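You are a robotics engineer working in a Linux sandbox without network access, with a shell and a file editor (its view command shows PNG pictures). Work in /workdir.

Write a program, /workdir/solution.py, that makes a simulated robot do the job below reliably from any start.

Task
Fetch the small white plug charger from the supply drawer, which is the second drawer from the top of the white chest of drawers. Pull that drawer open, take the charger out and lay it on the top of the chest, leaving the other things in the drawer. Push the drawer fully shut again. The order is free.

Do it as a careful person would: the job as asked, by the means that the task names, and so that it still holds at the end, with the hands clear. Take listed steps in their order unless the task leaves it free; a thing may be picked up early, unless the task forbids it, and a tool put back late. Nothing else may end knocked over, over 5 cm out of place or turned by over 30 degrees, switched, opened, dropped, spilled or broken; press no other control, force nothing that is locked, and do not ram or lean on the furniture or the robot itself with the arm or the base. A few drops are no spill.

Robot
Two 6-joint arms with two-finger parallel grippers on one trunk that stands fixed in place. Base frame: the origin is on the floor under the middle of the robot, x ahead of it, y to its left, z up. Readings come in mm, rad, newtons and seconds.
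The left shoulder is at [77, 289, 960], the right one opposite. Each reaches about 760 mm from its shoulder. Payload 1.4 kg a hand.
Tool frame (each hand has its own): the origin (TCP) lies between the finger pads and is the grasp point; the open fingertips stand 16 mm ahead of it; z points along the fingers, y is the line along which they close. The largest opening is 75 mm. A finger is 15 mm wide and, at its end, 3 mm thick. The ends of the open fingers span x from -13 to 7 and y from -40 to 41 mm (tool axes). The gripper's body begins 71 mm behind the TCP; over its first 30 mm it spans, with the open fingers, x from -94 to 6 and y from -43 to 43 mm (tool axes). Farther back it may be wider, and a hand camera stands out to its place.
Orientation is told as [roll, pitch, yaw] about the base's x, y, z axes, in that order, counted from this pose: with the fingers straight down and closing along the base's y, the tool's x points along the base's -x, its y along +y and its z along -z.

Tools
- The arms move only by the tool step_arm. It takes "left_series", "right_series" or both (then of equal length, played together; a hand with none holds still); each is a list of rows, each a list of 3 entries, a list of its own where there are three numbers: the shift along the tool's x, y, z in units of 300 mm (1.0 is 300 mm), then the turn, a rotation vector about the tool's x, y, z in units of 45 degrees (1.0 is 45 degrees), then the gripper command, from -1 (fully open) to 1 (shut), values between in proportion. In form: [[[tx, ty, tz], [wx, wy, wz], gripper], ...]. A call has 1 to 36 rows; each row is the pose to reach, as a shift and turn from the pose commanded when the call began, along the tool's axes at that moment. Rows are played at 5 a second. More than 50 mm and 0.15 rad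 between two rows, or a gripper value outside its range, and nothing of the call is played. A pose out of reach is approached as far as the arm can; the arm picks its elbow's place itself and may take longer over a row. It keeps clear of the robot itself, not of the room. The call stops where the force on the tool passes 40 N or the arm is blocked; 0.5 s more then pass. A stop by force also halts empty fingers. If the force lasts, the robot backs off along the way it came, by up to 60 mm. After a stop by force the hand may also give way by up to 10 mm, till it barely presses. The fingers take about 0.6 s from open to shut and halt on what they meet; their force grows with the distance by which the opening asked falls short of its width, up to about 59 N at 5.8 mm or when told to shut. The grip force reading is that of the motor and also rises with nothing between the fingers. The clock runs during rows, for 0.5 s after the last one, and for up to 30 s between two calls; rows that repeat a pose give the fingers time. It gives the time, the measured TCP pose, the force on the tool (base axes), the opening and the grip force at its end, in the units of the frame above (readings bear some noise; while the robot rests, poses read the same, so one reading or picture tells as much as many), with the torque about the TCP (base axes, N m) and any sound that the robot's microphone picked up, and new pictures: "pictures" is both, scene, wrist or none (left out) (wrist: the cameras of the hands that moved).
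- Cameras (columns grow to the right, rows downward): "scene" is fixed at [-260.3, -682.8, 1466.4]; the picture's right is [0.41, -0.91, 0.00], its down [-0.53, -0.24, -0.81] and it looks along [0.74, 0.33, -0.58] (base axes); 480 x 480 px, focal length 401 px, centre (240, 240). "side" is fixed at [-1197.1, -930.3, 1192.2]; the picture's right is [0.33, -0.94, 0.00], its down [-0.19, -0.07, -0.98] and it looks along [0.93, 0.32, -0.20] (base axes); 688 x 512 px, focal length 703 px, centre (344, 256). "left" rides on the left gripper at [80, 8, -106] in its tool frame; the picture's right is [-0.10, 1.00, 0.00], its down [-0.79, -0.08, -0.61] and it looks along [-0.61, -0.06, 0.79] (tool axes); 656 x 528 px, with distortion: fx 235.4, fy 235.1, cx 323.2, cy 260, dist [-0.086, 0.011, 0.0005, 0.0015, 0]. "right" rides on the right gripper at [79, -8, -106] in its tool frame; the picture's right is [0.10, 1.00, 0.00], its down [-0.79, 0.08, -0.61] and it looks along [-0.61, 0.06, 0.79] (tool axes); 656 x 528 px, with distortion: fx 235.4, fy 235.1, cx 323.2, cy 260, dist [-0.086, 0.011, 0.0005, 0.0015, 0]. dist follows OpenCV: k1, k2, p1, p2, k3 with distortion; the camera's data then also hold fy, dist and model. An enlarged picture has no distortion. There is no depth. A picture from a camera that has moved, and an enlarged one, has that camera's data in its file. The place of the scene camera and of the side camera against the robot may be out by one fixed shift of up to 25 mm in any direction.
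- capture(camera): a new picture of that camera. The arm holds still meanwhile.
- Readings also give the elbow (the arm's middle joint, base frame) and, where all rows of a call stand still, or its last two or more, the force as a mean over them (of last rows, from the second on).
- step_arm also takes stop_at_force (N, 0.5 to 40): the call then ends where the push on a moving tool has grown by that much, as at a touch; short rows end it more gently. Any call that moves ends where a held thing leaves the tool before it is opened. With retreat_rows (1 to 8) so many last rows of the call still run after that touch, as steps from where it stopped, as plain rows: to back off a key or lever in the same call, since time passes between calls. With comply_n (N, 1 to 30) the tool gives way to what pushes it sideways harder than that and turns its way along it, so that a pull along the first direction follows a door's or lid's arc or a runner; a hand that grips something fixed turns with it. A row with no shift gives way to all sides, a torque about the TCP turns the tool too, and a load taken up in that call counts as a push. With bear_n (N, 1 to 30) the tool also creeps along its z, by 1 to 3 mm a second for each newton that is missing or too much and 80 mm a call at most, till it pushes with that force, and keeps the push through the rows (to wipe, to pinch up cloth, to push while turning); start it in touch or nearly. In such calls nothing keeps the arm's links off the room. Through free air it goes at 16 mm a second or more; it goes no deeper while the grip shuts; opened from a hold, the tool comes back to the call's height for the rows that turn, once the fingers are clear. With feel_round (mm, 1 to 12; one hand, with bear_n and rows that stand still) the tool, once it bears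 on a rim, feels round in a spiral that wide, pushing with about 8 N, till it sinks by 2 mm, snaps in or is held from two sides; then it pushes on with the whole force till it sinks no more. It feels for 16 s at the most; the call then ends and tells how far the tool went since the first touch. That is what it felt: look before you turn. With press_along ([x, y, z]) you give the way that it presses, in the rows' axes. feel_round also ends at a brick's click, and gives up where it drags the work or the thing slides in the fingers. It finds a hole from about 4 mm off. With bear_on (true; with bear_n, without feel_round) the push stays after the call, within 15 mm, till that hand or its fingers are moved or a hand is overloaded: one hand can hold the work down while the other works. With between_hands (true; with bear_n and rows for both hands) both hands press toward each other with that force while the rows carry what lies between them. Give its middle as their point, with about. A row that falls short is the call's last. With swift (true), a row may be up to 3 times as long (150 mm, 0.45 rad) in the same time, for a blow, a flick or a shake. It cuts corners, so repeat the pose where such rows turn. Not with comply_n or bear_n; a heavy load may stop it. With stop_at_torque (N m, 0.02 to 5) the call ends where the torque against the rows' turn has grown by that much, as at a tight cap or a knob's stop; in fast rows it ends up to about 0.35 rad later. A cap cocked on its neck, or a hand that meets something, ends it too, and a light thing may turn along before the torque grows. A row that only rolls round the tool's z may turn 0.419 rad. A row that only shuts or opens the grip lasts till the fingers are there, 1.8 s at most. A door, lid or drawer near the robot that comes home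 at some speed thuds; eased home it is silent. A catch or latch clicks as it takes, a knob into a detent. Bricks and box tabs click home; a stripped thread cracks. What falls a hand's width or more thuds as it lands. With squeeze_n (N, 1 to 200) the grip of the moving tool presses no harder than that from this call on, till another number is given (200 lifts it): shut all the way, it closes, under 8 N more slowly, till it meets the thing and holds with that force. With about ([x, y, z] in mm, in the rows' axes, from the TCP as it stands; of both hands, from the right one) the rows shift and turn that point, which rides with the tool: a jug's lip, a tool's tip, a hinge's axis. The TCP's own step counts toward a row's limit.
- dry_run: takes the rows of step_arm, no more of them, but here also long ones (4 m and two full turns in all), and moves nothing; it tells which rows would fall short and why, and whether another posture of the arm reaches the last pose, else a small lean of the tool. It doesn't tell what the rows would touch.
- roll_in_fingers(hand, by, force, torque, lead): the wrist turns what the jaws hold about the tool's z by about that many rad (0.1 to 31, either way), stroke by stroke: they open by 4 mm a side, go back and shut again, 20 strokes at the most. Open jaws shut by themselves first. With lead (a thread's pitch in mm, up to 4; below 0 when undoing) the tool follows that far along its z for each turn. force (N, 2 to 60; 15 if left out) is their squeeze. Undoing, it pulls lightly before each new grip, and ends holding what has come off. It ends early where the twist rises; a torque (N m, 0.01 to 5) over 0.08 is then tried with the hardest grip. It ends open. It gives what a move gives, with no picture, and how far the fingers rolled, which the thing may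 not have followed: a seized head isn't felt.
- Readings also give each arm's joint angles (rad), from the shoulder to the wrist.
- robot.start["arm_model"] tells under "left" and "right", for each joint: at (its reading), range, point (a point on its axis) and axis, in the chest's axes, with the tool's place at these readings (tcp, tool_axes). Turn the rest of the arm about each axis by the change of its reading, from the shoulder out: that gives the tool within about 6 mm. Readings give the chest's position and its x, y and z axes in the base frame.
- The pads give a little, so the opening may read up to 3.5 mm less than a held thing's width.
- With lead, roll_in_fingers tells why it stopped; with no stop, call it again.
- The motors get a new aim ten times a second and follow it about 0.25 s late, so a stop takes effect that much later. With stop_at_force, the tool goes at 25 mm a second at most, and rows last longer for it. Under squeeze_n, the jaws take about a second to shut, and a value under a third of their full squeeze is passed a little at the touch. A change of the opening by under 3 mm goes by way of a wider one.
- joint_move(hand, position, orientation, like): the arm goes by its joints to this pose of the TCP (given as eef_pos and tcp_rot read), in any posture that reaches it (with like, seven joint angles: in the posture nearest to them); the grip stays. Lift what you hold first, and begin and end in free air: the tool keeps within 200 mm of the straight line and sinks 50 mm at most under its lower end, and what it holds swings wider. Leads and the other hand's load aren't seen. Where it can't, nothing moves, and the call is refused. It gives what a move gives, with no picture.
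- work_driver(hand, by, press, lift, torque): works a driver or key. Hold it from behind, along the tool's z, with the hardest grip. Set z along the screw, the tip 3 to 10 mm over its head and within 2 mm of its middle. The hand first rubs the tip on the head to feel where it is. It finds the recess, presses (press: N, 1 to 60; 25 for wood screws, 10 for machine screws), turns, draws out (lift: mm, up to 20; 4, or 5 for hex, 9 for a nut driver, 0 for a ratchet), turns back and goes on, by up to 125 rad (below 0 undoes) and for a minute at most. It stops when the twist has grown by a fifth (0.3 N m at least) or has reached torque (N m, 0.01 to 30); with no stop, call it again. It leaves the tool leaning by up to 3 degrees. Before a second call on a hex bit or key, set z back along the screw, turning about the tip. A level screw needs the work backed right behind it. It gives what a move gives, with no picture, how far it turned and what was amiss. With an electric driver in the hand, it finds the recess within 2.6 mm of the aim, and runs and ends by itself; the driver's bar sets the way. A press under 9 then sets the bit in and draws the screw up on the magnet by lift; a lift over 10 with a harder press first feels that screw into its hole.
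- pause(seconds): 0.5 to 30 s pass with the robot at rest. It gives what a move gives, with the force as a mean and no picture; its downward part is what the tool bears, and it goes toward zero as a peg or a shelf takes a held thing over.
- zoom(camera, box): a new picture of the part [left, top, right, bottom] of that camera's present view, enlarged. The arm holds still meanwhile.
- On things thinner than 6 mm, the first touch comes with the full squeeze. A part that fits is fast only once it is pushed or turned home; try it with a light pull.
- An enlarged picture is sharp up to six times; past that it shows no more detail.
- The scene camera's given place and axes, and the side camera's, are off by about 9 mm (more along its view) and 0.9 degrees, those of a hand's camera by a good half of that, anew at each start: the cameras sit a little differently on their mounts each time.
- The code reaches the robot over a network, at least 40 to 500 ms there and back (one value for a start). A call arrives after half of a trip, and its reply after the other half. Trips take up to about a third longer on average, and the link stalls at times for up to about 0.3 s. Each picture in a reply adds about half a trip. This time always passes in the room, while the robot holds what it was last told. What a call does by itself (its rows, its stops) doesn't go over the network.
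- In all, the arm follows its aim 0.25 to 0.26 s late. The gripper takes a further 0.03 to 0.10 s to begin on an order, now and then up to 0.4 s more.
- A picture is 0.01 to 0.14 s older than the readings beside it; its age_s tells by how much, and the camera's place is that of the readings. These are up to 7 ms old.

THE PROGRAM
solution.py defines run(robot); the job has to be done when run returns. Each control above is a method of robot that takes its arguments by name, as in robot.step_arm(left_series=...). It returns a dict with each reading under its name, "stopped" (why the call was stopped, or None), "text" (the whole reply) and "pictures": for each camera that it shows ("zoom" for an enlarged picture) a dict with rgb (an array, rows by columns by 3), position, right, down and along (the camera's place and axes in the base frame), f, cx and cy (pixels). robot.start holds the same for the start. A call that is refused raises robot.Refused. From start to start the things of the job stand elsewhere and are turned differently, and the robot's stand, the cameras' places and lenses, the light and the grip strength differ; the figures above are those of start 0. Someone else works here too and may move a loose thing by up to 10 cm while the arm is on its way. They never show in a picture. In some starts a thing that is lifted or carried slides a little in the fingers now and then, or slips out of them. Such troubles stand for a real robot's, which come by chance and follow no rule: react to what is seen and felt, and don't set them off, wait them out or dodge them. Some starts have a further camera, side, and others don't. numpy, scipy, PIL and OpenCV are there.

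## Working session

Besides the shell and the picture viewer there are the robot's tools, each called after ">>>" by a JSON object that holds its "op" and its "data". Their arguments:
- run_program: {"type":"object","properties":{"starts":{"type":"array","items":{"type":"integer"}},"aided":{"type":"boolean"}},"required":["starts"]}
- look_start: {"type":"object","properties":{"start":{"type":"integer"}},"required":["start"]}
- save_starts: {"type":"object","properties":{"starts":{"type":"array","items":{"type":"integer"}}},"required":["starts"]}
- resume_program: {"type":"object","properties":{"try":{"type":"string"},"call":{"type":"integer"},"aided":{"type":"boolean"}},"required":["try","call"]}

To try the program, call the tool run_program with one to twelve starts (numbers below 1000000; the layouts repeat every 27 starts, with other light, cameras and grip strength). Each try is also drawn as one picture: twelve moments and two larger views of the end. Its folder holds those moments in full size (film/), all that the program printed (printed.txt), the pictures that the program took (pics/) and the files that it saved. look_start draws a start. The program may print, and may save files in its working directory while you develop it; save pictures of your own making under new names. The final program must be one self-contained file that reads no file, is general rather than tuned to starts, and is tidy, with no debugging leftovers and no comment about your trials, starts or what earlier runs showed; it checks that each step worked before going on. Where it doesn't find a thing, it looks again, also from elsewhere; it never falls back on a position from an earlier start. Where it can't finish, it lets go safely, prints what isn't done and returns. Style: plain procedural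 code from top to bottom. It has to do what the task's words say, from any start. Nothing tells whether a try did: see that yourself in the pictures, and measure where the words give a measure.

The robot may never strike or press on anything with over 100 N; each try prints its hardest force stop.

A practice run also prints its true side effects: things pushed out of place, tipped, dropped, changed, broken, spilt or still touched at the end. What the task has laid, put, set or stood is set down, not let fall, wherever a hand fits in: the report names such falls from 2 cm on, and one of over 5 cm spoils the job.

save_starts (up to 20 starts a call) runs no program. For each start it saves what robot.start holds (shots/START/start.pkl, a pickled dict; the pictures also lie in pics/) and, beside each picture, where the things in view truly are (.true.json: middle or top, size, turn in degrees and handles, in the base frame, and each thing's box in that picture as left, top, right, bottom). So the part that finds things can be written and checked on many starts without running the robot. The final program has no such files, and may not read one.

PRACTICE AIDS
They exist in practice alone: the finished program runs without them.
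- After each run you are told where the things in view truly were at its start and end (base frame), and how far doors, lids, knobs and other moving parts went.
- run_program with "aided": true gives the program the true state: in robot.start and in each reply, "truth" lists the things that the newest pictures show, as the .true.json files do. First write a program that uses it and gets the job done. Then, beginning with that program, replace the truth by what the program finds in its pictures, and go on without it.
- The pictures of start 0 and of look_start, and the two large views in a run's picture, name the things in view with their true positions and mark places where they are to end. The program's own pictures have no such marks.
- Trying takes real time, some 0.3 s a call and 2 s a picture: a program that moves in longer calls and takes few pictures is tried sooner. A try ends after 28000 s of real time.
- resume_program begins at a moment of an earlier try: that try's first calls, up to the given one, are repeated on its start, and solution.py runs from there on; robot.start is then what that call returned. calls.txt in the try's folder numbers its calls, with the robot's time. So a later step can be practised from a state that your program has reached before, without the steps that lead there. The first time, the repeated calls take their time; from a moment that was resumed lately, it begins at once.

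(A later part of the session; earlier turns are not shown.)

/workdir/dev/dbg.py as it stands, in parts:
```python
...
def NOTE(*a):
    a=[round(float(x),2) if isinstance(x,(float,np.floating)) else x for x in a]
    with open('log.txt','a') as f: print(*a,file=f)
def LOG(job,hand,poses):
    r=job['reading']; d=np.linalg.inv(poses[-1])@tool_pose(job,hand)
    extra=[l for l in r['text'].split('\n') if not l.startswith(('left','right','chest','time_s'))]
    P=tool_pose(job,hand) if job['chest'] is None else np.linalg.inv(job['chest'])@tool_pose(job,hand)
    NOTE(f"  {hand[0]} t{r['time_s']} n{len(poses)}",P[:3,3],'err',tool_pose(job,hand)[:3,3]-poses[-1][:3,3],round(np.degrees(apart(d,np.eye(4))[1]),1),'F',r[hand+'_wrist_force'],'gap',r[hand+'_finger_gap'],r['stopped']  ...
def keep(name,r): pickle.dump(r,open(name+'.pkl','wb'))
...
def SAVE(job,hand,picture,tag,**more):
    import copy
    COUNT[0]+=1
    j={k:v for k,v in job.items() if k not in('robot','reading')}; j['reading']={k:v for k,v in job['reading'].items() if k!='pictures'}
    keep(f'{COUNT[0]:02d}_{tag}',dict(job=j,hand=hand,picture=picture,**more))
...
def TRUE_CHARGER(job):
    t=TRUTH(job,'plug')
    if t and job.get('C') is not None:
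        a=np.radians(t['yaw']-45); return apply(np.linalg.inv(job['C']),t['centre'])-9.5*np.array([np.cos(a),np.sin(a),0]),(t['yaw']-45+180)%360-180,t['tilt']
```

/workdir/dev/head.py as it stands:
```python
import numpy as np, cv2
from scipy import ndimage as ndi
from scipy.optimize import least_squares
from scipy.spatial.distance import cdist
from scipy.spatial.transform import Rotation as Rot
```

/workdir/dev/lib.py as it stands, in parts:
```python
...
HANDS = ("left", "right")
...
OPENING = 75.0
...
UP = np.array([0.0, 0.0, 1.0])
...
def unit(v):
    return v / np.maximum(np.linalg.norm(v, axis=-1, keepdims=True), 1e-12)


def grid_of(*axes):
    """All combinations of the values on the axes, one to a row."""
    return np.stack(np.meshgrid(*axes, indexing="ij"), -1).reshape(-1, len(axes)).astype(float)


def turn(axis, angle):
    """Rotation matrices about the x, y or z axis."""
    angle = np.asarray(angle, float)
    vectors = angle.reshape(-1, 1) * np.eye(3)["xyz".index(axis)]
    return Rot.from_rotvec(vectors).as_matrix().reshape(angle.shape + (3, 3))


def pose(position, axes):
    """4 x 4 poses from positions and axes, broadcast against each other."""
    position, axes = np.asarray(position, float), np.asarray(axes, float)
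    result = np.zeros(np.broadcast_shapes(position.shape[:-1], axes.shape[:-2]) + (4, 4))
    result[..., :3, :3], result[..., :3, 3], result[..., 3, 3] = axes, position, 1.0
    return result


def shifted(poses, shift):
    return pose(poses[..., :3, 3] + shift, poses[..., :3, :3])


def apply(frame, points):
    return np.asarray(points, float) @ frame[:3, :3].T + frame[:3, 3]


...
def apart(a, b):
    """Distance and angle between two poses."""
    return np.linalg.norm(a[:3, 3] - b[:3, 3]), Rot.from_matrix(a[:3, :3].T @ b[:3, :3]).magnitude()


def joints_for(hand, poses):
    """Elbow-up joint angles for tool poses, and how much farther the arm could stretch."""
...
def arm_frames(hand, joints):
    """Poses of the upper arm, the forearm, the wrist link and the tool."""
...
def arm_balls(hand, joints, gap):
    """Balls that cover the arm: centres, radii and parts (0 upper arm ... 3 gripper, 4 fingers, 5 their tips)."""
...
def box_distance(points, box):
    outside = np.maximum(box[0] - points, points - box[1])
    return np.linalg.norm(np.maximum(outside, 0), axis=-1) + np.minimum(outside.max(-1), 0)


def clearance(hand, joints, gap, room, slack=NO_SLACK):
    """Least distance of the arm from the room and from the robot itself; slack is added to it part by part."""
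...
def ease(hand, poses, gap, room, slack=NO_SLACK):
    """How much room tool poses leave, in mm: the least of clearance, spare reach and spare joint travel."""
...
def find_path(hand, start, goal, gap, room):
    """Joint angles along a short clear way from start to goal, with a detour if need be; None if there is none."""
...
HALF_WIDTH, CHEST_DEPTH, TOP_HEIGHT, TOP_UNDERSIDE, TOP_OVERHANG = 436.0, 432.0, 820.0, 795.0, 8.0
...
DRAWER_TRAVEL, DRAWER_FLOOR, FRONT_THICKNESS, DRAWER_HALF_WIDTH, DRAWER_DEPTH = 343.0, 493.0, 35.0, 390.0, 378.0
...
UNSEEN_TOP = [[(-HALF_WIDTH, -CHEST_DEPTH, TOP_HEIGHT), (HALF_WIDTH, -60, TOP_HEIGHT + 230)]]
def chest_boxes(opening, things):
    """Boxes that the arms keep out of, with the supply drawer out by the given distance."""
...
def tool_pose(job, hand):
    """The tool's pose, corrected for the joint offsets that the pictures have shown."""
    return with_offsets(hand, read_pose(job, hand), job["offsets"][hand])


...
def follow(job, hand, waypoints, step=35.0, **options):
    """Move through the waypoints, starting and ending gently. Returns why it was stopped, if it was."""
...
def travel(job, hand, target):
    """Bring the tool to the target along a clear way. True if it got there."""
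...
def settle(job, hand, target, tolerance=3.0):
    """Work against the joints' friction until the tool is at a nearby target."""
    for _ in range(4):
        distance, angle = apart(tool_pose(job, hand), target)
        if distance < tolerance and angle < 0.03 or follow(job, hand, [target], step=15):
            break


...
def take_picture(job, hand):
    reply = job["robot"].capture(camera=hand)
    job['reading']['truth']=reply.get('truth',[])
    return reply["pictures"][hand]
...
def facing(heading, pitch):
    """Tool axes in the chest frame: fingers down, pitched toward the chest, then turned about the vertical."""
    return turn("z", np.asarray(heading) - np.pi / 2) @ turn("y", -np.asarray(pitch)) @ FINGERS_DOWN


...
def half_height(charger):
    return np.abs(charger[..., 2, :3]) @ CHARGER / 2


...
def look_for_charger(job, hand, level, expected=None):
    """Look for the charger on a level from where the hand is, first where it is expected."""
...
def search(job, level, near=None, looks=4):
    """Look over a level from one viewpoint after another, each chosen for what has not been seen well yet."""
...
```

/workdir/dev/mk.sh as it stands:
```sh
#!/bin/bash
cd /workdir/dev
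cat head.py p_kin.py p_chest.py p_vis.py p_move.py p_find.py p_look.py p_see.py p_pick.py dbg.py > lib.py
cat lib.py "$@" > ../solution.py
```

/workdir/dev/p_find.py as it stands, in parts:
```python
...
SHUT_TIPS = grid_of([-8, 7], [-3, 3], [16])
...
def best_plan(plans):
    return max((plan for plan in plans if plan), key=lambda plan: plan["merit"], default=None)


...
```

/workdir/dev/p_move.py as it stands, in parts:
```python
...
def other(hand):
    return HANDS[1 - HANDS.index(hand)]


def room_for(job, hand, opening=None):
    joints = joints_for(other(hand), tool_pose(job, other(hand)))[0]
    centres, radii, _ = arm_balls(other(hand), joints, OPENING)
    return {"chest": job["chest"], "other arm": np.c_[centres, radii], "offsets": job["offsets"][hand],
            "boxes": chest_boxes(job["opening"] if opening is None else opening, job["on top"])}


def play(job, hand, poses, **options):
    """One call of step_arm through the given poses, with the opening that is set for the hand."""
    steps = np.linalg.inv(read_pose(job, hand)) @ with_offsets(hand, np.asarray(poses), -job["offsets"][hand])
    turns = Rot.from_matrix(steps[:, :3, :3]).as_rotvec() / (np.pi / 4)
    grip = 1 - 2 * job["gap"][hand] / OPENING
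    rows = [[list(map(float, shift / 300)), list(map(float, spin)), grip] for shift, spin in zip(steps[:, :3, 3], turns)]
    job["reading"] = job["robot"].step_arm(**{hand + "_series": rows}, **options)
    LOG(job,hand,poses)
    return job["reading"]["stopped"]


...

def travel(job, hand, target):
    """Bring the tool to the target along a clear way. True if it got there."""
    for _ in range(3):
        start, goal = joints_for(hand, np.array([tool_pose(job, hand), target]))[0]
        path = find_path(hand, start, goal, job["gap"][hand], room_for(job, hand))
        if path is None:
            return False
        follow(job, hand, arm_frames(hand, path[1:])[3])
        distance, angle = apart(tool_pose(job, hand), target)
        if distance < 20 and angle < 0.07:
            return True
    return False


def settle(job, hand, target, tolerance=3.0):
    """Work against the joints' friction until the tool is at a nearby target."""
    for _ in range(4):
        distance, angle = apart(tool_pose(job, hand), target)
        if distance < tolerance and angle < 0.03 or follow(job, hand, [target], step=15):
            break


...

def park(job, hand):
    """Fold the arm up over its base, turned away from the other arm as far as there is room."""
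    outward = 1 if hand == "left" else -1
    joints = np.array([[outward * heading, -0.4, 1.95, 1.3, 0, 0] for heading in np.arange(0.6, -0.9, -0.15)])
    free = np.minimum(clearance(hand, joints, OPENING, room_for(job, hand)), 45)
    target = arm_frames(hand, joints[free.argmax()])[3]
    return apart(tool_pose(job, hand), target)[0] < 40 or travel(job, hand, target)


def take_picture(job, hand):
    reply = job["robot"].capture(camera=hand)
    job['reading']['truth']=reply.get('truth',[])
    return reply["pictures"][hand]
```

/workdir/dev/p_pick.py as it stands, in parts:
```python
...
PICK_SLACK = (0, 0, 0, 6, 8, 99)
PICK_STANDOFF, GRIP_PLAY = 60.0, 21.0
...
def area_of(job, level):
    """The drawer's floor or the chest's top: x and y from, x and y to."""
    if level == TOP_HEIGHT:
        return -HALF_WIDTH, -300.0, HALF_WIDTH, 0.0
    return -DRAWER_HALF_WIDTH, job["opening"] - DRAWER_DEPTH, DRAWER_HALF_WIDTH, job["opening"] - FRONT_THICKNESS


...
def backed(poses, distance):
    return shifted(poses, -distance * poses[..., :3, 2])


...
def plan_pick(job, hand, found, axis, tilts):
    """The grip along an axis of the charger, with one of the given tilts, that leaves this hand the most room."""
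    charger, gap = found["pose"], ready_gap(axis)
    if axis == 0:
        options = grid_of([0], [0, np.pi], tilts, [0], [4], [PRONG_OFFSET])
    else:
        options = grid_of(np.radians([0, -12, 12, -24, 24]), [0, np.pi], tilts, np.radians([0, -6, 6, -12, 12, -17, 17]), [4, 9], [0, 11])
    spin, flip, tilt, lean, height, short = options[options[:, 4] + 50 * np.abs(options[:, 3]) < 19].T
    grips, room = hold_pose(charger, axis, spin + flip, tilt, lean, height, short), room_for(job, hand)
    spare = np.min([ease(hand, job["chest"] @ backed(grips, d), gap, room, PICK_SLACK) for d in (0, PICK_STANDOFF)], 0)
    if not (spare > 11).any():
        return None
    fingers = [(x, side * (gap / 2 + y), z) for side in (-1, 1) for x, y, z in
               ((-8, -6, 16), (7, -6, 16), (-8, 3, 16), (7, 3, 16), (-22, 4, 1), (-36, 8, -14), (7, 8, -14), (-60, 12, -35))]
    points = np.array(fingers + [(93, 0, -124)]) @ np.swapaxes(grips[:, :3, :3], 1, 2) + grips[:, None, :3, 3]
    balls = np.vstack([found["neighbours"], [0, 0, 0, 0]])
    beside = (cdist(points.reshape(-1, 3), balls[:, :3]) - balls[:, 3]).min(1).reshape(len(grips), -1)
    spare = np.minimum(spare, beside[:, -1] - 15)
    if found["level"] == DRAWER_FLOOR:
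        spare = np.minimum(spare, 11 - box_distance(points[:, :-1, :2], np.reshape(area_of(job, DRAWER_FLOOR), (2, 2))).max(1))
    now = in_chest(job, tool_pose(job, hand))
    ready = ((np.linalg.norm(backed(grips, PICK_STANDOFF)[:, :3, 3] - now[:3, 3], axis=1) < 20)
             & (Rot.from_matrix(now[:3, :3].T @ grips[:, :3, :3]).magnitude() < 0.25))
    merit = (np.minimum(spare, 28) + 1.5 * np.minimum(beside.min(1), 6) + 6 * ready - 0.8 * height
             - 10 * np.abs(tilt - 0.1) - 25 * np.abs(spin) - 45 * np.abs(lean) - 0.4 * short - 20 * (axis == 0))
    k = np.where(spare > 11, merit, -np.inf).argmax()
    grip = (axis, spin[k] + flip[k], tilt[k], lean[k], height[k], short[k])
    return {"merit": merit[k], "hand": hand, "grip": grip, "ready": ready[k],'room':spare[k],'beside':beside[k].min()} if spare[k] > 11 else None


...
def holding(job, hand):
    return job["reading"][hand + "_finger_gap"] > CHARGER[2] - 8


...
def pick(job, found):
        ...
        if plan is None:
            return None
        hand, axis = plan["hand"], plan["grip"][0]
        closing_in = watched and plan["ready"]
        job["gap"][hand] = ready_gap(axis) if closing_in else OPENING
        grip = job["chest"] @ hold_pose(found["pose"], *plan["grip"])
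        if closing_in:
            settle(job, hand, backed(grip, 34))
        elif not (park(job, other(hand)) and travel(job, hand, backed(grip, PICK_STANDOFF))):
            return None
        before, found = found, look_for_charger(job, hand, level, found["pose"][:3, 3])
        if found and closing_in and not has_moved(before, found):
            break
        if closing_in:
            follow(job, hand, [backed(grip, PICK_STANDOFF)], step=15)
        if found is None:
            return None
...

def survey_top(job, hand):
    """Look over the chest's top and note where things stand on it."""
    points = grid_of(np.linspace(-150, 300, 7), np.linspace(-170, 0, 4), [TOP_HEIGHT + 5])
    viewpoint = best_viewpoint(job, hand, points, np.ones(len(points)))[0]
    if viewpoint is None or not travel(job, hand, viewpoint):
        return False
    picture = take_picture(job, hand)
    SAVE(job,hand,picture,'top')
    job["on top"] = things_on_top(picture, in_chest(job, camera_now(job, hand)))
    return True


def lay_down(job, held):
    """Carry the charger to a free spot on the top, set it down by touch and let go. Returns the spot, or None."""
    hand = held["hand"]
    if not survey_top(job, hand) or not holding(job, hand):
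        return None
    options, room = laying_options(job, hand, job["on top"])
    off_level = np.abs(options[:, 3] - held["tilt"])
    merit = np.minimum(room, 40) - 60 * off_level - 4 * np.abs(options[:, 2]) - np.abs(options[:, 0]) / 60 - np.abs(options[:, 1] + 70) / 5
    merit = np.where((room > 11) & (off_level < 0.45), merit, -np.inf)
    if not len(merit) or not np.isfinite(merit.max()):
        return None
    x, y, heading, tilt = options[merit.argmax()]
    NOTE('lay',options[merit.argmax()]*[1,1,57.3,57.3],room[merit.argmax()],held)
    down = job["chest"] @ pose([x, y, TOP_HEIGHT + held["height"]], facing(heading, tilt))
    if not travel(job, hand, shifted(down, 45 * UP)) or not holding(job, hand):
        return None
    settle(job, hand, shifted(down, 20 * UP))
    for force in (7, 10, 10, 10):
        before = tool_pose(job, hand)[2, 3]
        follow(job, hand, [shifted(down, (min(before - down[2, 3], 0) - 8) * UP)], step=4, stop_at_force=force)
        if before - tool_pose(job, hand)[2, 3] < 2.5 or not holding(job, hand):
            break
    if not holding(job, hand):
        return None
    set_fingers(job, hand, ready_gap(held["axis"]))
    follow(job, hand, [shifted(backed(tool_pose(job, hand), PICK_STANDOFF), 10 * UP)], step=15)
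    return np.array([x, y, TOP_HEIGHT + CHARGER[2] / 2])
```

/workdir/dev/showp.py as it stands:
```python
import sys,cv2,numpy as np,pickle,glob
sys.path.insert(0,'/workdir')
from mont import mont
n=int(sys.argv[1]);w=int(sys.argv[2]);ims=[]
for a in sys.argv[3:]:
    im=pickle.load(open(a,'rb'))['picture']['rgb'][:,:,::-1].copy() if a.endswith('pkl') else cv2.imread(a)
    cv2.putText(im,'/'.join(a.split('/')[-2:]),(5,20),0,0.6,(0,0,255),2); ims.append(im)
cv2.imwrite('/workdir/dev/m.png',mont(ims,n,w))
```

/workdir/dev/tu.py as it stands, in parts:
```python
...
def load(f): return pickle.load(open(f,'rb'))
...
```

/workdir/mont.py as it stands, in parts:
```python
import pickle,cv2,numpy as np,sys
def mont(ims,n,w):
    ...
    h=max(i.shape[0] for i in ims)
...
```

View /workdir/runs/011_start0/film.png

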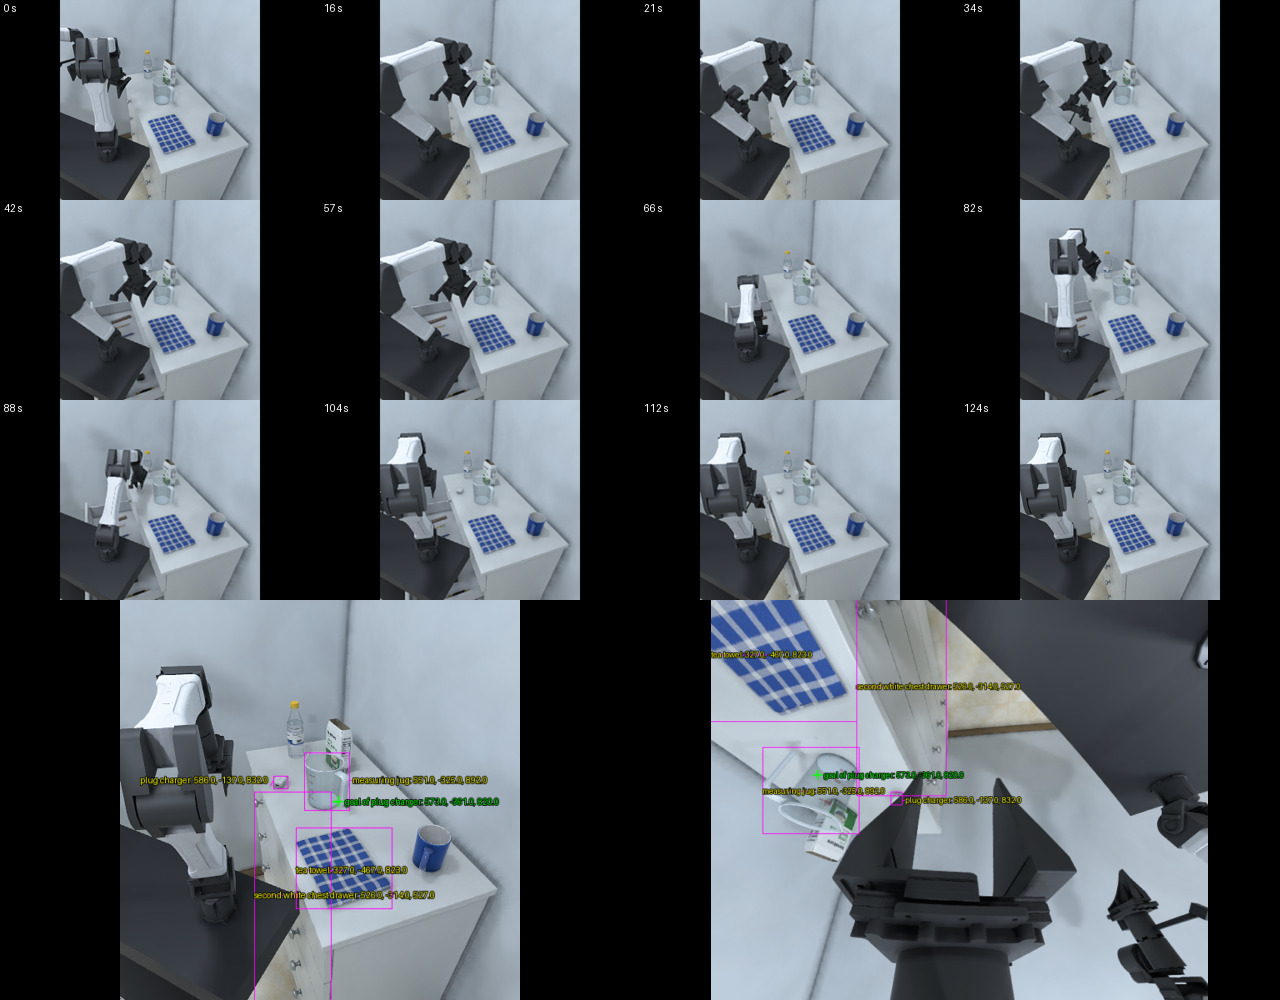

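```bash
cd /workdir/dev; python - <<'E'
s=open('p_pick.py').read()
a=s.index('    down = job["chest"] @ pose([x, y, TOP'); b=s.index('    if not holding(job, hand):\n        return None\n    set_fingers')
s=s[:a]+'''    down = job["chest"] @ pose([x, y, TOP_HEIGHT + held["height"] + 14 * abs(tilt - held["tilt"])], facing(heading, tilt))
    if not travel(job, hand, shifted(down, 36 * UP)) or not holding(job, hand):
        return None
    settle(job, hand, shifted(down, 16 * UP))
    for _ in range(7):
        above = tool_pose(job, hand)[2, 3] - down[2, 3]
        follow(job, hand, [shifted(down, (above - 7) * UP)], step=3.5)
        if above < 14 and tool_pose(job, hand)[2, 3] - down[2, 3] > above - 3 or not holding(job, hand):
            break
    NOTE('down at',tool_pose(job, hand)[2, 3] - down[2, 3]); SAVE(job,hand,take_picture(job,hand),'down'); NOTE(TRUE_CHARGER(job))
'''+s[b:]
s=s.replace("- 10 * np.abs(tilt - 0.1)","- 10 * np.abs(tilt - 0.3)")
open('p_pick.py','w').write(s)
s=open('dbg.py').read()
s=s.replace("""r['stopped'] or '',extra or '')""","""(r['stopped'] or '').replace('the force on the tool changed by as much as was asked','force').replace('; the commanded pose now lies on the row\\'s line, as far along as the tool got','').replace('stopped in ',''),[e[:90] for e in extra if not e.startswith('stopped')] or '')""")
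s=s.replace("with open('log.txt','a') as f: print(*a,file=f)","with open('log.txt','a') as f: print(' '.join(map(str,a)).replace('np.float64','').replace('array',''),file=f)")
open('dbg.py','w').write(s)
E
./mk.sh p_main.py; cat > lg.sh <<'E'
#!/bin/bash
# lg.sh run-folders: decisions only
for s in "$@"; do echo "== $s"; cat $s/printed.txt; grep -v '^  ' $s/log.txt | sed "s/'merit': [^,]*, //; s/'//g; s/[()]//g" | cut -c1-${W:-170}; done
E
chmod +x lg.sh
```

```text
(no output)
```

>>> {"op": "run_program", "data": {"starts": [6,13], "aided": true}}

```text
start 6: the program ran to its end; ended at 152 s after 69 calls; force stops 0; side effects: none; picture: runs/012_start6/film.png
truly, at the start (base frame, mm): second white chest drawer middle [526.0, -314.0, 527.0], slid to 0.0 (shut 0.0, open 343.0); white chest top top [573.0, -361.0, 820.0], turned -135.0 degrees; measuring jug middle [551.0, -325.0, 892.0], turned -115.0 degrees; tea towel middle [327.0, -467.0, 823.0], its own corners [[465.0, -437.0, 821.0], [461.0, -431.0, 823.0], [456.0, -438.0, 824.0], [457.0, -442.0, 825.0]], 27% lying open; top white chest drawer middle [527.0, -315.0, 696.0], slid to 0.0 (shut 0.0, open 343.0)
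truly, at the end (base frame, mm): second white chest drawer middle [526.0, -314.0, 527.0], slid to -0.0 (shut 0.0, open 343.0); plug charger middle [686.0, -445.0, 505.0], turned 141.0 degrees; white chest top top [573.0, -361.0, 820.0], turned -135.0 degrees; tea towel middle [327.0, -467.0, 823.0], its own corners [[465.0, -437.0, 821.0], [461.0, -431.0, 823.0], [456.0, -438.0, 824.0], [457.0, -442.0, 825.0]], 27% lying open; measuring jug middle [551.0, -325.0, 892.0], turned -115.0 degrees
truly, parts that move: second white chest drawer slides from 0 (shut) to 343 (open) mm: 0 at the start, 0 to 343 on the way, -0 at the end; top white chest drawer slides from 0 (shut) to 343 (open) mm: 0 at the start, 0 to 0 on the way, 0 at the end; third white chest drawer slides from 0 (shut) to 343 (open) mm: 0 at the start, 0 to 0 on the way, 0 at the end; bottom white chest drawer slides from 0 (shut) to 343 (open) mm: 0 at the start, 0 to 0 on the way, 0 at the end
Not done: the charger is not on the top.

start 13: the program ran to its end; ended at 221 s after 114 calls; force stops 0; side effects: none; picture: runs/012_start13/film.png
truly, at the start (base frame, mm): second white chest drawer middle [455.0, -526.0, 527.0], slid to 0.0 (shut 0.0, open 343.0); white chest top top [503.0, -574.0, 820.0], turned -135.0 degrees; measuring jug middle [481.0, -538.0, 892.0], turned -115.0 degrees; tea towel middle [256.0, -680.0, 823.0], its own corners [[394.0, -649.0, 821.0], [390.0, -643.0, 823.0], [385.0, -650.0, 824.0], [386.0, -654.0, 825.0]], 27% lying open
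truly, at the end (base frame, mm): second white chest drawer middle [213.0, -284.0, 527.0], slid to 343.0 (shut 0.0, open 343.0); plug charger middle [549.0, -363.0, 832.0], turned -41.0 degrees; white chest top top [503.0, -574.0, 820.0], turned -135.0 degrees; measuring jug middle [481.0, -538.0, 892.0], turned -115.0 degrees; tea towel middle [256.0, -680.0, 823.0], its own corners [[394.0, -649.0, 821.0], [390.0, -643.0, 823.0], [385.0, -650.0, 824.0], [386.0, -654.0, 825.0]], 27% lying open; top white chest drawer middle [456.0, -527.0, 696.0], slid to -0.0 (shut 0.0, open 343.0)
truly, parts that move: second white chest drawer slides from 0 (shut) to 343 (open) mm: 0 at the start, 0 to 343 on the way, 343 at the end; top white chest drawer slides from 0 (shut) to 343 (open) mm: 0 at the start, 0 to 0 on the way, -0 at the end; third white chest drawer slides from 0 (shut) to 343 (open) mm: 0 at the start, 0 to 0 on the way, 0 at the end; bottom white chest drawer slides from 0 (shut) to 343 (open) mm: 0 at the start, 0 to 0 on the way, 0 at the end
Not done: the drawer is not shut.
```

```bash
cd /workdir/runs; sed -n '/^pick plan/,/^plan/p' 012_start6/log.txt | sed "s/'merit': [^,]*, //; s/'//g; s/[()]//g" | cut -c1-150;  ../dev/lg.sh 012_start13; tail -n 14 012_start13/log.txt | cut -c1-150
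```

```text
pick plan {hand: left, grip: [1.0, 3.56, 0.84, 0.0, 9.0, 11.0], ready: 0.0, room: 11.26, beside: 32.39}
  l t61.9 n10 [ 27.1  64.5 559.8] err [2.4 2.5 1.2] 0.7 F [-2.9, 4.0, 5.6] gap 74.9  
charger [ 18.6   3.3 505.6] 1.18 [ 16.7,   4.9, 507.1], 66, 12 [ 20. ,   3.4, 505. ], 65.0, 0
pick plan {hand: left, grip: [1.0, 3.35, 0.84, 0.0, 4.0, 11.0], ready: 1.0, room: 11.16, beside: 26.77}
  l t65.0 n4 [ 24.1  44.3 539.3] err [-1.6 -4.1  1.6] 0.7 F [-2.1, 2.5, 3.3] gap 57.1  
  l t65.8 n1 [ 28.3  47.3 535.5] err [-0.9  1.  -2.2] 0.4 F [-6.2, 5.9, 7.3] gap 57.1  
charger [ 16.7   4.9 507.1] 1.0 [ 17.6,   2.4, 506.3], 67, 12 [ 20. ,   3.4, 505. ], 65.0, 0
  l t68.1 n10 [ 26.8  41.  526.8] err [-13.4  17.8  12.7] 1.1 F [2.3, -0.3, -2.6] gap 57.1 row 5 left hand: force 
  l t69.8 n8 [ 25.6  34.6 522.6] err [-9.6 12.6  8.5] 0.8 F [2.0, -3.0, -3.5] gap 57.1 row 5 left hand: force 
  l t71.1 n6 [ 25.5  34.7 519.7] err [-9.7 12.5  5.5] 0.6 F [2.6, -3.0, -3.5] gap 57.1 row 4 left hand: force 
  l t74.1 n4 [ 25.9  34.3 521.2] err [0.5 0.1 1.5] 0.5 F [1.2, -2.6, -3.5] gap 0.1  
gripped 0.1 [ 21.5, -18. , 505. ], 96.0, 0
  l t75.9 n4 [ 25.8  34.5 521.2] err [-0.2  0.1  0. ] 0.1 F [0.8, -1.5, -2.7] gap 57.3  
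  l t77.9 n7 [ 33.   78.3 567.6] err [-1.6 -1.3 -3.8] 0.6 F [1.9, -3.9, -5.1] gap 57.3  
  l t82.9 n10 [ 16.7 122.7 784.3] err [-1.  -0.4  9.3] 1.7 F [-2.8, 4.7, -0.2] gap 75.5  
charger [ 21.  -18.5 508. ] 1.27 [ 22.4, -19.1, 506.8], 96, 12 [ 21.5, -18. , 505. ], 96.0, 0
pick plan None
  l t89.0 n1 [ 21.1 112.8 778.8] err [ 0.7 -1.   3.8] 0.5 F [-5.4, 6.5, -0.8] gap 75.5  
charger [ 21. -17. 508.] 1.25 [ 22.2, -20.2, 504.7], 96, 12 [ 21.5, -18. , 505. ], 96.0, 0
pick plan None
  l t94.7 n1 [ 21.8 113.6 775.4] err [0.4 0.4 0.4] 0.5 F [2.6, -4.3, -0.2] gap 75.5  
charger [ 19.5 -18.5 508. ] 1.27 [ 21.3, -19.8, 505.8], 96, 12 [ 21.5, -18. , 505. ], 96.0, 0
pick plan None
  l t100.2 n1 [ 22.2 114.8 769.7] err [ 0.5  2.1 -5.3] 0.6 F [1.5, -2.5, 0.9] gap 75.5  
charger [ 19.5 -18.5 508. ] 1.3 [ 19.4, -21. , 504.8], 96, 12 [ 21.5, -18. , 505. ], 96.0, 0
pick plan None
  l t106.0 n1 [ 21.  116.9 769.4] err [-0.8  4.2 -5.6] 0.8 F [-2.3, 3.8, -0.9] gap 75.5  
charger [ 18.  -18.5 508. ] 1.25 [ 18.5, -20. , 506.4], 96, 12 [ 21.5, -18. , 505. ], 96.0, 0
pick plan None
  l t111.9 n1 [ 17.5 112.4 776.1] err [ 0.8 -0.9  1.1] 0.3 F [-1.6, 2.6, -1.4] gap 75.5  
charger [ 16.5 -18.5 508. ] 1.27 [ 18. , -20.4, 506. ], 96, 12 [ 21.5, -18. , 505. ], 96.0, 0
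pick plan None
  l t118.8 n1 [ 16.4 111.7 776.8] err [ 0.9 -1.8  1.8] 0.5 F [4.3, -4.5, -0.6] gap 75.5  
charger [ 16.5 -18.5 508. ] 1.27 [ 18. , -20.4, 506.6], 96, 12 [ 21.5, -18. , 505. ], 96.0, 0
pick plan None
plan {hand: left, away: [ 0, 35,  0], to: 0.0, room: 31.689036722889114} [345.   17.9 585. ]
== 012_start13
Not done: the drawer is not shut.
plan {hand: right, side: -1, around: -0.5235987755982988, leans: 0.5934119456780721, 0.6457718232379019, to: 128.625, room: 26.958395675102622}
opening 0.0 0.0
plan {hand: right, side: 1, around: 0.3490658503988659, leans: 0.5934119456780721, 0.7504915783575618, to: 300.125, room: 11.184576472095422}
knob [ 1.  0. -3.] 1.01
opening 299.36 291.4
plan {hand: right, away: [  0, -25,  70], to: 343.0, room: 29.444718699599782}
slide felt 358.07 True
opening 343.0 343.0
charger [159.    8.5 508. ] 1.25 [158.7,  11.4, 507.2], -50, 12 [155.1,  10.8, 505. ], -50.0, 0
pick plan {hand: right, grip: [1.0, -0.42, 0.84, 0.0, 4.0, 11.0], ready: 0.0, room: 12.04, beside: 28.46}
charger [158.7  11.4 507.2] 0.94 [155.8,   9.2, 507.4], 133, 12 [155.1,  10.8, 505. ], -50.0, 0
pick plan None
charger [160.5  10.  508. ] 1.3 [159.7,  12.3, 509.4], -50, 12 [155.1,  10.8, 505. ], -50.0, 0
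pick plan {hand: right, grip: [1.0, 0.0, 0.84, -0.3, 4.0, 11.0], ready: 0.0, room: 11.29, beside: 13.64}
charger [159.7  12.3 509.4] 0.88 None [155.1,  10.8, 505. ], -50.0, 0
charger [177.  -18.5 508. ] 0.67 None [155.1,  10.8, 505. ], -50.0, 0
charger [163.5 161.5 508. ] 0.82 None [155.1,  10.8, 505. ], -50.0, 0
charger [220.5 152.5 508. ] 0.87 None [155.1,  10.8, 505. ], -50.0, 0
charger [108.   20.5 508. ] 0.45 None [155.1,  10.8, 505. ], -50.0, 0
charger [169.5 122.5 508. ] 0.8 None [155.1,  10.8, 505. ], -50.0, 0
charger [315.   86.5 508. ] 0.68 None [155.1,  10.8, 505. ], -50.0, 0
charger [160.5  10.  508. ] 1.3 [160.4,  12.1, 509.4], -50, 12 [155.1,  10.8, 505. ], -50.0, 0
pick plan {hand: right, grip: [1.0, 0.0, 0.84, -0.3, 4.0, 11.0], ready: 0.0, room: 11.15, beside: 13.65}
charger [160.4  12.1 509.4] 0.93 [148.6,  30.4, 515.2], -137, 12 [155.1,  10.8, 505. ], -50.0, 0
pick plan {hand: right, grip: [1.0, 0.42, 0.84, 0.0, 4.0, 11.0], ready: 0.0, room: 17.78, beside: 30.82}
charger [148.6  30.4 515.2] 1.2 [159.1,  19.2, 505. ], -50, 12 [155.1,  10.8, 505. ], -50.0, 0
pick plan {hand: right, grip: [1.0, -0.21, 0.84, 0.0, 4.0, 11.0], ready: 0.0, room: 14.04, beside: 13.51}
charger [159.1  19.2 505. ] 0.97 [155.3,   8.7, 507.2], -46, 12 [155.1,  10.8, 505. ], -50.0, 0
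pick plan None
charger [160.5  10.  508. ] 1.3 [160. ,  12.6, 509.9], -50, 12 [155.1,  10.8, 505. ], -50.0, 0
pick plan {hand: right, grip: [1.0, 0.0, 0.84, -0.3, 4.0, 11.0], ready: 0.0, room: 11.58, beside: 13.66}
charger [160.   12.6 509.9] 0.9 None [155.1,  10.8, 505. ], -50.0, 0
charger [181.5 -26.  508. ] 0.72 None [155.1,  10.8, 505. ], -50.0, 0
charger [105.  22. 508.] 0.54 None [155.1,  10.8, 505. ], -50.0, 0
charger [219.  161.5 508. ] 0.88 None [155.1,  10.8, 505. ], -50.0, 0
charger [163.5 163.  508. ] 0.82 None [155.1,  10.8, 505. ], -50.0, 0
charger [168.  131.5 508. ] 0.82 None [155.1,  10.8, 505. ], -50.0, 0
charger [315.   83.5 508. ] 0.57 None [155.1,  10.8, 505. ], -50.0, 0
charger [160.5  10.  508. ] 1.3 [160.4,  12.6, 509.8], -50, 12 [155.1,  10.8, 505. ], -50.0, 0
pick plan {hand: right, grip: [1.0, 0.0, 0.84, -0.3, 4.0, 11.0], ready: 0.0, room: 11.6, beside: 13.67}
charger [160.4  12.6 509.8] 0.93 [148.8,  31.3, 515.3], -138, 12 [155.1,  10.8, 505. ], -50.0, 0
pick plan {hand: right, grip: [1.0, 0.42, 0.84, 0.0, 4.0, 11.0], ready: 0.0, room: 17.69, beside: 29.92}
charger [148.8  31.3 515.3] 1.2 [158.6,  18.8, 504.9], -50, 12 [155.1,  10.8, 505. ], -50.0, 0
pick plan {hand: right, grip: [1.0, -0.21, 0.84, 0.0, 4.0, 11.0], ready: 0.0, room: 13.93, beside: 13.19}
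charger [158.6  18.8 504.9] 0.97 [156.8,   8.9, 507.1], 133, 12 [155.1,  10.8, 505. ], -50.0, 0
pick plan {hand: right, grip: [1.0, 2.72, 0.84, 0.0, 4.0, 11.0], ready: 1.0, room: 11.06, beside: 25.01}
charger [156.8   8.9 507.1] 1.07 [156.1,   8.2, 506.9], 132, 12 [155.1,  10.8, 505. ], -50.0, 0
gripped 35.7 [152.2,   3.9, 505. ], -69.0, 0
lay [180. -70.   0.  48.] 48.43 {hand: right, tilt: 0.8377580409572782, height: 19.87501566818736, axis: 1}
down at -0.18
[181.1, -88.1, 832. ], -86.0, 1
charger [180. -70. 832.] 0.61 None [180.4, -87.4, 832. ], -86.0, 0
charger [ 137. -234.  835.] 0.61 None [180.4, -87.4, 832. ], -86.0, 0
charger [ 189.5 -255.   835. ] 0.61 None [180.4, -87.4, 832. ], -86.0, 0
charger [ 383.  -133.5  835. ] 0.22 None [180.4, -87.4, 832. ], -86.0, 0
charger [  66.5 -118.5  835. ] 0.71 None [180.4, -87.4, 832. ], -86.0, 0
charger [ 417.5 -246.   835. ] 0.71 None [180.4, -87.4, 832. ], -86.0, 0
charger [  95. -192.  835.] 0.43 None [180.4, -87.4, 832. ], -86.0, 0
charger [183.5 -94.5 835. ] 1.3 [182.7, -92.7, 832.6], -86, 12 [180.4, -87.4, 832. ], -86.0, 0
plan None None
(([181.1, -88.1, 832. ]), -86.0, 1)
  r t206.0 n4 [181.6 -72.8 840.5] err [ 0.3 -0.5  0.8] 0.2 F [0.4, -0.3, -0.3] gap 57.1  
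  r t207.9 n7 [182.1 -27.3 878. ] err [  0.4   0.8 -12. ] 1.6 F [5.7, 1.3, -1.3] gap 57.1  
charger [180. -70. 832.] 0.61 None (([180.4, -87.4, 832. ]), -86.0, 0)
charger [ 137. -234.  835.] 0.61 None (([180.4, -87.4, 832. ]), -86.0, 0)
charger [ 189.5 -255.   835. ] 0.61 None (([180.4, -87.4, 832. ]), -86.0, 0)
charger [ 383.  -133.5  835. ] 0.22 None (([180.4, -87.4, 832. ]), -86.0, 0)
charger [  66.5 -118.5  835. ] 0.71 None (([180.4, -87.4, 832. ]), -86.0, 0)
charger [ 417.5 -246.   835. ] 0.71 None (([180.4, -87.4, 832. ]), -86.0, 0)
charger [  95. -192.  835.] 0.43 None (([180.4, -87.4, 832. ]), -86.0, 0)
  r t216.6 n9 [ 123.5  -51.7 1016.8] err [-3.5  1.7  4.8] 0.9 F [-8.9, -0.2, -5.9] gap 75.1  
charger [183.5 -94.5 835. ] 1.3 (([182.7, -92.7, 832.6]), -86, 12) (([180.4, -87.4, 832. ]), -86.0, 0)
plan None None
  r t221.0 n10 [ -77.2  107.  1027. ] err [1.9 0.2 1.6] 1.0 F [3.8, -2.7, 2.9] gap 75.1  
```

```bash
cd /workdir/dev; python - <<'E'
s=open('p_move.py').read()
a=s.index('def room_for'); b=s.index('def play')
s=s[:a]+'''def parked(job, hand):
    """Joint angles that fold the arm up over its base, turned outward as far as there is room."""
    outward = 1 if hand == "left" else -1
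    joints = np.array([[outward * heading, -0.4, 1.95, 1.3, 0, 0] for heading in np.arange(0.6, -0.9, -0.15)])
    room = {"chest": job["chest"], "other arm": [], "boxes": chest_boxes(job["opening"], UNSEEN_TOP)}
    return joints[np.minimum(clearance(hand, joints, OPENING, room), 45).argmax()]


def room_for(job, hand, opening=None, other_joints=None):
    """What the arm has to keep clear of; unless told otherwise, with the drawer as it is and the other arm parked."""
    centres, radii, _ = arm_balls(other(hand), parked(job, other(hand)) if other_joints is None else other_joints, OPENING)
    return {"chest": job["chest"], "other arm": np.c_[centres, radii], "offsets": job["offsets"][hand],
            "boxes": chest_boxes(job["opening"] if opening is None else opening, job["on top"])}


'''+s[b:]
a=s.index('def travel'); b=s.index('def settle')
s=s[:a]+'''def move_clear(job, hand, target):
    """Bring the tool to the target along a clear way. True if it got there."""
    room = room_for(job, hand, other_joints=joints_for(other(hand), tool_pose(job, other(hand)))[0])
    for _ in range(3):
        start, goal = joints_for(hand, np.array([tool_pose(job, hand), target]))[0]
        path = find_path(hand, start, goal, job["gap"][hand], room)
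        if path is None:
            NOTE('NO PATH',hand); SAVE(job,hand,None,'nopath',target=target)
            return False
        follow(job, hand, arm_frames(hand, path[1:])[3])
        distance, angle = apart(tool_pose(job, hand), target)
        if distance < 20 and angle < 0.07:
            return True
    NOTE('NOT THERE',hand)
    return False


def park(job, hand):
    target = arm_frames(hand, parked(job, hand))[3]
    return apart(tool_pose(job, hand), target)[0] < 40 or move_clear(job, hand, target)


def travel(job, hand, target):
    """Park the other arm, and bring this one's tool to the target. True if it got there."""
    park(job, other(hand))
    return move_clear(job, hand, target)


'''+s[b:]
a=s.index('def park(job, hand):\n    """Fold'); b=s.index('def take_picture')
s=s[:a]+'''def lower_to_touch(job, hand, expected):
    """Lower the tool in short steps until it stalls near the pose where a touch is expected."""
    settle(job, hand, shifted(expected, 16 * UP))
    for _ in range(6):
        above = tool_pose(job, hand)[2, 3] - expected[2, 3]
        follow(job, hand, [shifted(expected, (above - 7) * UP)], step=3.5)
        if above < 14 and tool_pose(job, hand)[2, 3] - expected[2, 3] > above - 3:
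            break


'''+s[b:]
open('p_move.py','w').write(s)
for f in ('p_find.py','p_pick.py','p_main.py'):
    s=open(f).read()
    import re
    s=re.sub(r' +park\(job, other\((hand|plan\["hand"\])\)\)\n','',s)
    s=s.replace('elif not (park(job, other(hand)) and travel(job, hand, backed(grip, PICK_STANDOFF))):','elif not travel(job, hand, backed(grip, PICK_STANDOFF)):')
    open(f,'w').write(s)
s=open('p_pick.py').read()
a=s.index('    settle(job, hand, shifted(down, 16'); b=s.index("    NOTE('down at'")
s=s[:a]+"    lower_to_touch(job, hand, down)\n"+s[b:]
s=s.replace('def survey_top','''def plan_drag(job, hand, found):
    """A touch on the charger's back with the shut fingertips, and a free way to draw it toward the drawer's middle."""
    middle, balls = found["pose"][:3, 3], np.vstack([found["neighbours"], [0, 0, 0, 0]])
    heading, length = grid_of(np.radians(np.arange(-180, 180, 15)), [35, 50, 65, 80, 100]).T
    moves = length[:, None] * np.c_[np.sin(heading), np.cos(heading), 0 * heading]
    body = apply(found["pose"], grid_of([-12, 12, 34], [-9, 9], [0]))
    points = body[:, :2] + (moves[:, None, :2] * np.linspace(0.15, 1, 9)[:, None])[:, :, None]
    beside = (cdist(points.reshape(-1, 2), balls[:, :2]) - balls[:, 3] - 10).min(1).reshape(points.shape[:3]).min(2)
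    inside = -box_distance(points, np.reshape(area_of(job, DRAWER_FLOOR), (2, 2))).max((1, 2))
    goal = np.array([40, job["opening"] - DRAWER_DEPTH / 2, middle[2]])
    gain = (np.abs(middle - goal) - np.abs(middle + moves - goal)) @ [0.3, 1, 0]
    merit = np.minimum(gain, 60) + 2.5 * np.minimum(beside.min(1), 8) + np.minimum(beside[:, -1], 20) - length / 10
    move = moves[np.where((inside > 0) & (gain > 15), merit, -np.inf).argmax()]
    heading, pitch, roll = grid_of(np.arange(-1.2, 1.21, 0.3), np.arange(0, 0.91, 0.15), np.arange(-1.8, 1.81, 0.3)).T
    axes = facing(heading, pitch) @ turn("z", roll)
    tips = axes @ SHUT_TIPS.T
    place = middle - 7 * unit(move) + UP * half_height(found["pose"])
    touches = pose(place - np.c_[tips[:, :2].mean(2), tips[:, 2].min(1)], axes)
    room = np.min([ease(hand, job["chest"] @ shifted(touches, shift), 0.0, room_for(job, hand), PICK_SLACK)
                   for shift in (0, move, DRAG_STANDOFF, move + DRAG_STANDOFF)], 0)
    merit = np.minimum(room, 35) - 20 * pitch
    if room[merit.argmax()] < 14:
        return None
    return {"merit": merit.max(), "hand": hand, "touch": touches[merit.argmax()], "move": move,'room':room[merit.argmax()],'o':(heading[merit.argmax()],pitch[merit.argmax()],roll[merit.argmax()])}


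def drag(job, found):
    """Draw the charger out of a tight corner of the drawer with the fingertips. False if they can't get at it."""
    plan = best_plan(plan_drag(job, hand, found) for hand in HANDS)
    NOTE('drag',plan and {k:v for k,v in plan.items() if k!='touch'})
    if plan is None:
        return False
    hand, to_base = plan["hand"], job["chest"][:3, :3]
    job["gap"][hand] = 0.0
    if travel(job, hand, job["chest"] @ shifted(plan["touch"], DRAG_STANDOFF)):
        lower_to_touch(job, hand, job["chest"] @ plan["touch"])
        now = tool_pose(job, hand)
        SAVE(job,hand,take_picture(job,hand),'touch'); NOTE(TRUE_CHARGER(job))
        follow(job, hand, [shifted(now, to_base @ plan["move"])], step=5, bear_n=3, press_along=list(map(float, -now[2, :3])))
        SAVE(job,hand,take_picture(job,hand),'dragged'); NOTE(TRUE_CHARGER(job))
        follow(job, hand, [shifted(tool_pose(job, hand), to_base @ DRAG_STANDOFF)], step=15)
    return True


def survey_top''')
s=s.replace("PAD = ","DRAG_STANDOFF = np.array([0.0, 15.0, 35.0])\nPAD = ",1)
open('p_pick.py','w').write(s)
E
cat >> dbg.py <<'E'
def resume(robot,f):
    job=pickle.load(open(f,'rb'))['job']; job['robot']=robot; job['reading']=robot.start; return job
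E
ls ../runs/012_start6/*.pkl | xargs -n1 basename | tr '\n' ' '; sed -n '33,42p' ../runs/012_start6/calls.txt | cut -c1-100
```

```text
01_front.pkl 02_front.pkl 03_front.pkl 04_front.pkl 05_front.pkl 06_front.pkl 07_front.pkl 08_knob.pkl 09_atknob.pkl 10_pulled.pkl 11_look.pkl 12_zoom.pkl 13_look.pkl 14_zoom.pkl 15_look.pkl 16_zoom.pkl 17_gripped.pkl 18_look.pkl 19_zoom.pkl 20_look.pkl 21_zoom.pkl 22_look.pkl 23_zoom.pkl 24_look.pkl 25_zoom.pkl 26_look.pkl 27_zoom.pkl 28_look.pkl 29_zoom.pkl 30_look.pkl 31_zoom.pkl 33 68.1 s step_arm
34 69.8 s step_arm
35 71.1 s step_arm
36 74.1 s step_arm
37 74.1 s capture
38 75.9 s step_arm
39 77.9 s step_arm
40 82.9 s step_arm
41 83.0 s capture
42 83.2 s zoom
```

```bash
cd /workdir/dev; cat > emb.py <<'E'
import sys,pickle,base64,zlib
j=pickle.load(open(sys.argv[1],'rb'))['job']; j.pop('reading'); j['views']=[]
open('state.py','w').write(f"import base64,zlib\nSTATE={base64.b64encode(zlib.compress(pickle.dumps(j)))!r}\n")
E
sed -i "s/def resume(robot,f):/def resume(robot):/; s/job=pickle.load(open(f,'rb'))\['job'\]; job\['robot'\]/job=pickle.loads(zlib.decompress(base64.b64decode(STATE))); job['robot']/" dbg.py
python emb.py ../runs/012_start6/18_look.pkl
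cat > e7.py <<'E'
def run(robot):
    job=resume(robot)
    found=look_for_charger(job,'left',DRAWER_FLOOR)
    drag(job,found)
    search(job,DRAWER_FLOOR,found['pose'][:3,3])
E
./mk.sh state.py e7.py
```

```text
(no output)
```

>>> {"op": "resume_program", "data": {"try": "012_start6", "call": 40, "aided": true}}

```text
start 6: the program ran to its end; ended at 123 s after 17 calls; force stops 0; side effects: none; picture: runs/013_start6/film.png
truly, at the start (base frame, mm): second white chest drawer middle [526.0, -314.0, 527.0], slid to 0.0 (shut 0.0, open 343.0); white chest top top [573.0, -361.0, 820.0], turned -135.0 degrees; measuring jug middle [551.0, -325.0, 892.0], turned -115.0 degrees; tea towel middle [327.0, -467.0, 823.0], its own corners [[465.0, -437.0, 821.0], [461.0, -431.0, 823.0], [456.0, -438.0, 824.0], [457.0, -442.0, 825.0]], 27% lying open; top white chest drawer middle [527.0, -315.0, 696.0], slid to 0.0 (shut 0.0, open 343.0)
truly, at the end (base frame, mm): second white chest drawer middle [284.0, -72.0, 527.0], slid to 342.8 (shut 0.0, open 343.0); plug charger middle [398.0, -153.0, 505.0], turned 146.0 degrees; white chest top top [573.0, -361.0, 820.0], turned -135.0 degrees; top white chest drawer middle [527.0, -315.0, 696.0], slid to 0.0 (shut 0.0, open 343.0); pen middle [398.0, -57.0, 498.0], turned 141.0 degrees; measuring jug middle [551.0, -325.0, 892.0], turned -115.0 degrees; hex key middle [267.0, -175.0, 496.0], turned 136.0 degrees; hex key middle [338.0, -252.0, 496.0], turned 129.0 degrees; hex key middle [195.0, -98.0, 496.0], turned 143.0 degrees; pencil middle [461.0, 48.0, 497.0], turned 143.0 degrees; torch middle [186.0, -227.0, 516.0], turned 135.0 degrees; tea towel middle [327.0, -467.0, 823.0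], its own corners [[465.0, -437.0, 821.0], [461.0, -431.0, 823.0], [456.0, -438.0, 824.0], [457.0, -442.0, 825.0]], 27% lying open; comb middle [546.0, 90.0, 495.0], turned 145.0 degrees; stubby screwdriver middle [144.0, -312.0, 510.0], turned 133.0 degrees; water bottle middle [792.0, -85.0, 926.0], turned -155.0 degrees
truly, parts that move: second white chest drawer slides from 0 (shut) to 343 (open) mm: 0 at the start, 0 to 343 on the way, 342.8 at the end; top white chest drawer slides from 0 (shut) to 343 (open) mm: 0 at the start, 0 to 0 on the way, 0 at the end; third white chest drawer slides from 0 (shut) to 343 (open) mm: 0 at the start, 0 to 0 on the way, 0 at the end; bottom white chest drawer slides from 0 (shut) to 343 (open) mm: 0 at the start, 0 to 0 on the way, 0 at the end
```

```bash
cd /workdir/runs; cat 013_start6/log.txt | sed "s/'merit': [^,]*, //; s/'//g; s/[()]//g" | cut -c1-170; cd ../dev; python showp.py 2 500 ../runs/013_start6/*touch.pkl ../runs/013_start6/*dragged.pkl
```

```text
charger [ 21.  -18.5 508. ] 1.25 [ 22.2, -19.6, 506.1], 96, 12 [ 21.5, -18. , 505. ], 96.0, 0
drag {hand: right, move: [16.8, 62.8,  0. ], room: 36.20887892891032, o: 2.220446049250313e-16, 0.8999999999999999, -1.8}
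  l t90.2 n24 [ 302.1  569.2 1031.8] err [-2.3 -0.1  6.3] 0.8 F [2.5, -0.5, 3.3] gap 74.8  
  r t95.6 n19 [ 23.7   2.  569. ] err [2.  3.4 2.3] 0.8 F [-3.0, -1.5, 5.6] gap 0.1  
  r t97.0 n4 [ 19.9 -14.2 548. ] err [ 0.2 -0.2  0.2] 0.2 F [-1.8, -1.9, 3.9] gap 0.1  
  r t98.5 n5 [ 19.7 -14.2 541.1] err [ 0.1 -0.4  0.2] 0.2 F [-2.9, -1.4, 3.7] gap 0.1  
  r t100.1 n5 [ 20.2 -15.1 534.8] err [ 1.  -0.6  0.7] 0.2 F [-2.1, -1.7, 3.8] gap 0.1  
  r t101.7 n5 [ 19.4 -14.3 529.8] err [-0.1 -0.6  1.9] 0.2 F [-2.8, -2.2, 4.3] gap 0.1  
  r t103.2 n5 [ 24.7 -16.9 528.3] err [5.5 1.3 5.5] 1.4 F [-2.7, -2.2, 7.1] gap 0.1  
[ 21.5, -18. , 505. ], 96.0, 0
  r t106.9 n15 [ 41.1  39.9 528.1] err [ 4.  -4.4 -0.2] 1.9 F [-0.7, -4.6, 8.0] gap 0.1  
[ 34.2,  36.6, 505. ], 100.0, 0
  r t108.6 n5 [ 28.6  59.9 544.2] err [-12.3  -5.5 -18.8] 2.7 F [3.2, 4.1, -5.7] gap 0.1  
  r t116.7 n22 [-126.1  146.4 1027.6] err [ 4.1 -1.8  2.2] 0.8 F [0.8, 3.9, 2.4] gap 75.1  
  l t122.2 n23 [ 29.5 108.2 778.9] err [9.8 2.1 3.9] 1.5 F [-7.0, 9.2, 0.7] gap 74.8  
charger [ 22.5  46.  508. ] 1.25 [ 22.3,  45.2, 503.6], 101, 12 [ 25.1,  48.6, 505. ], 101.0, 0
```

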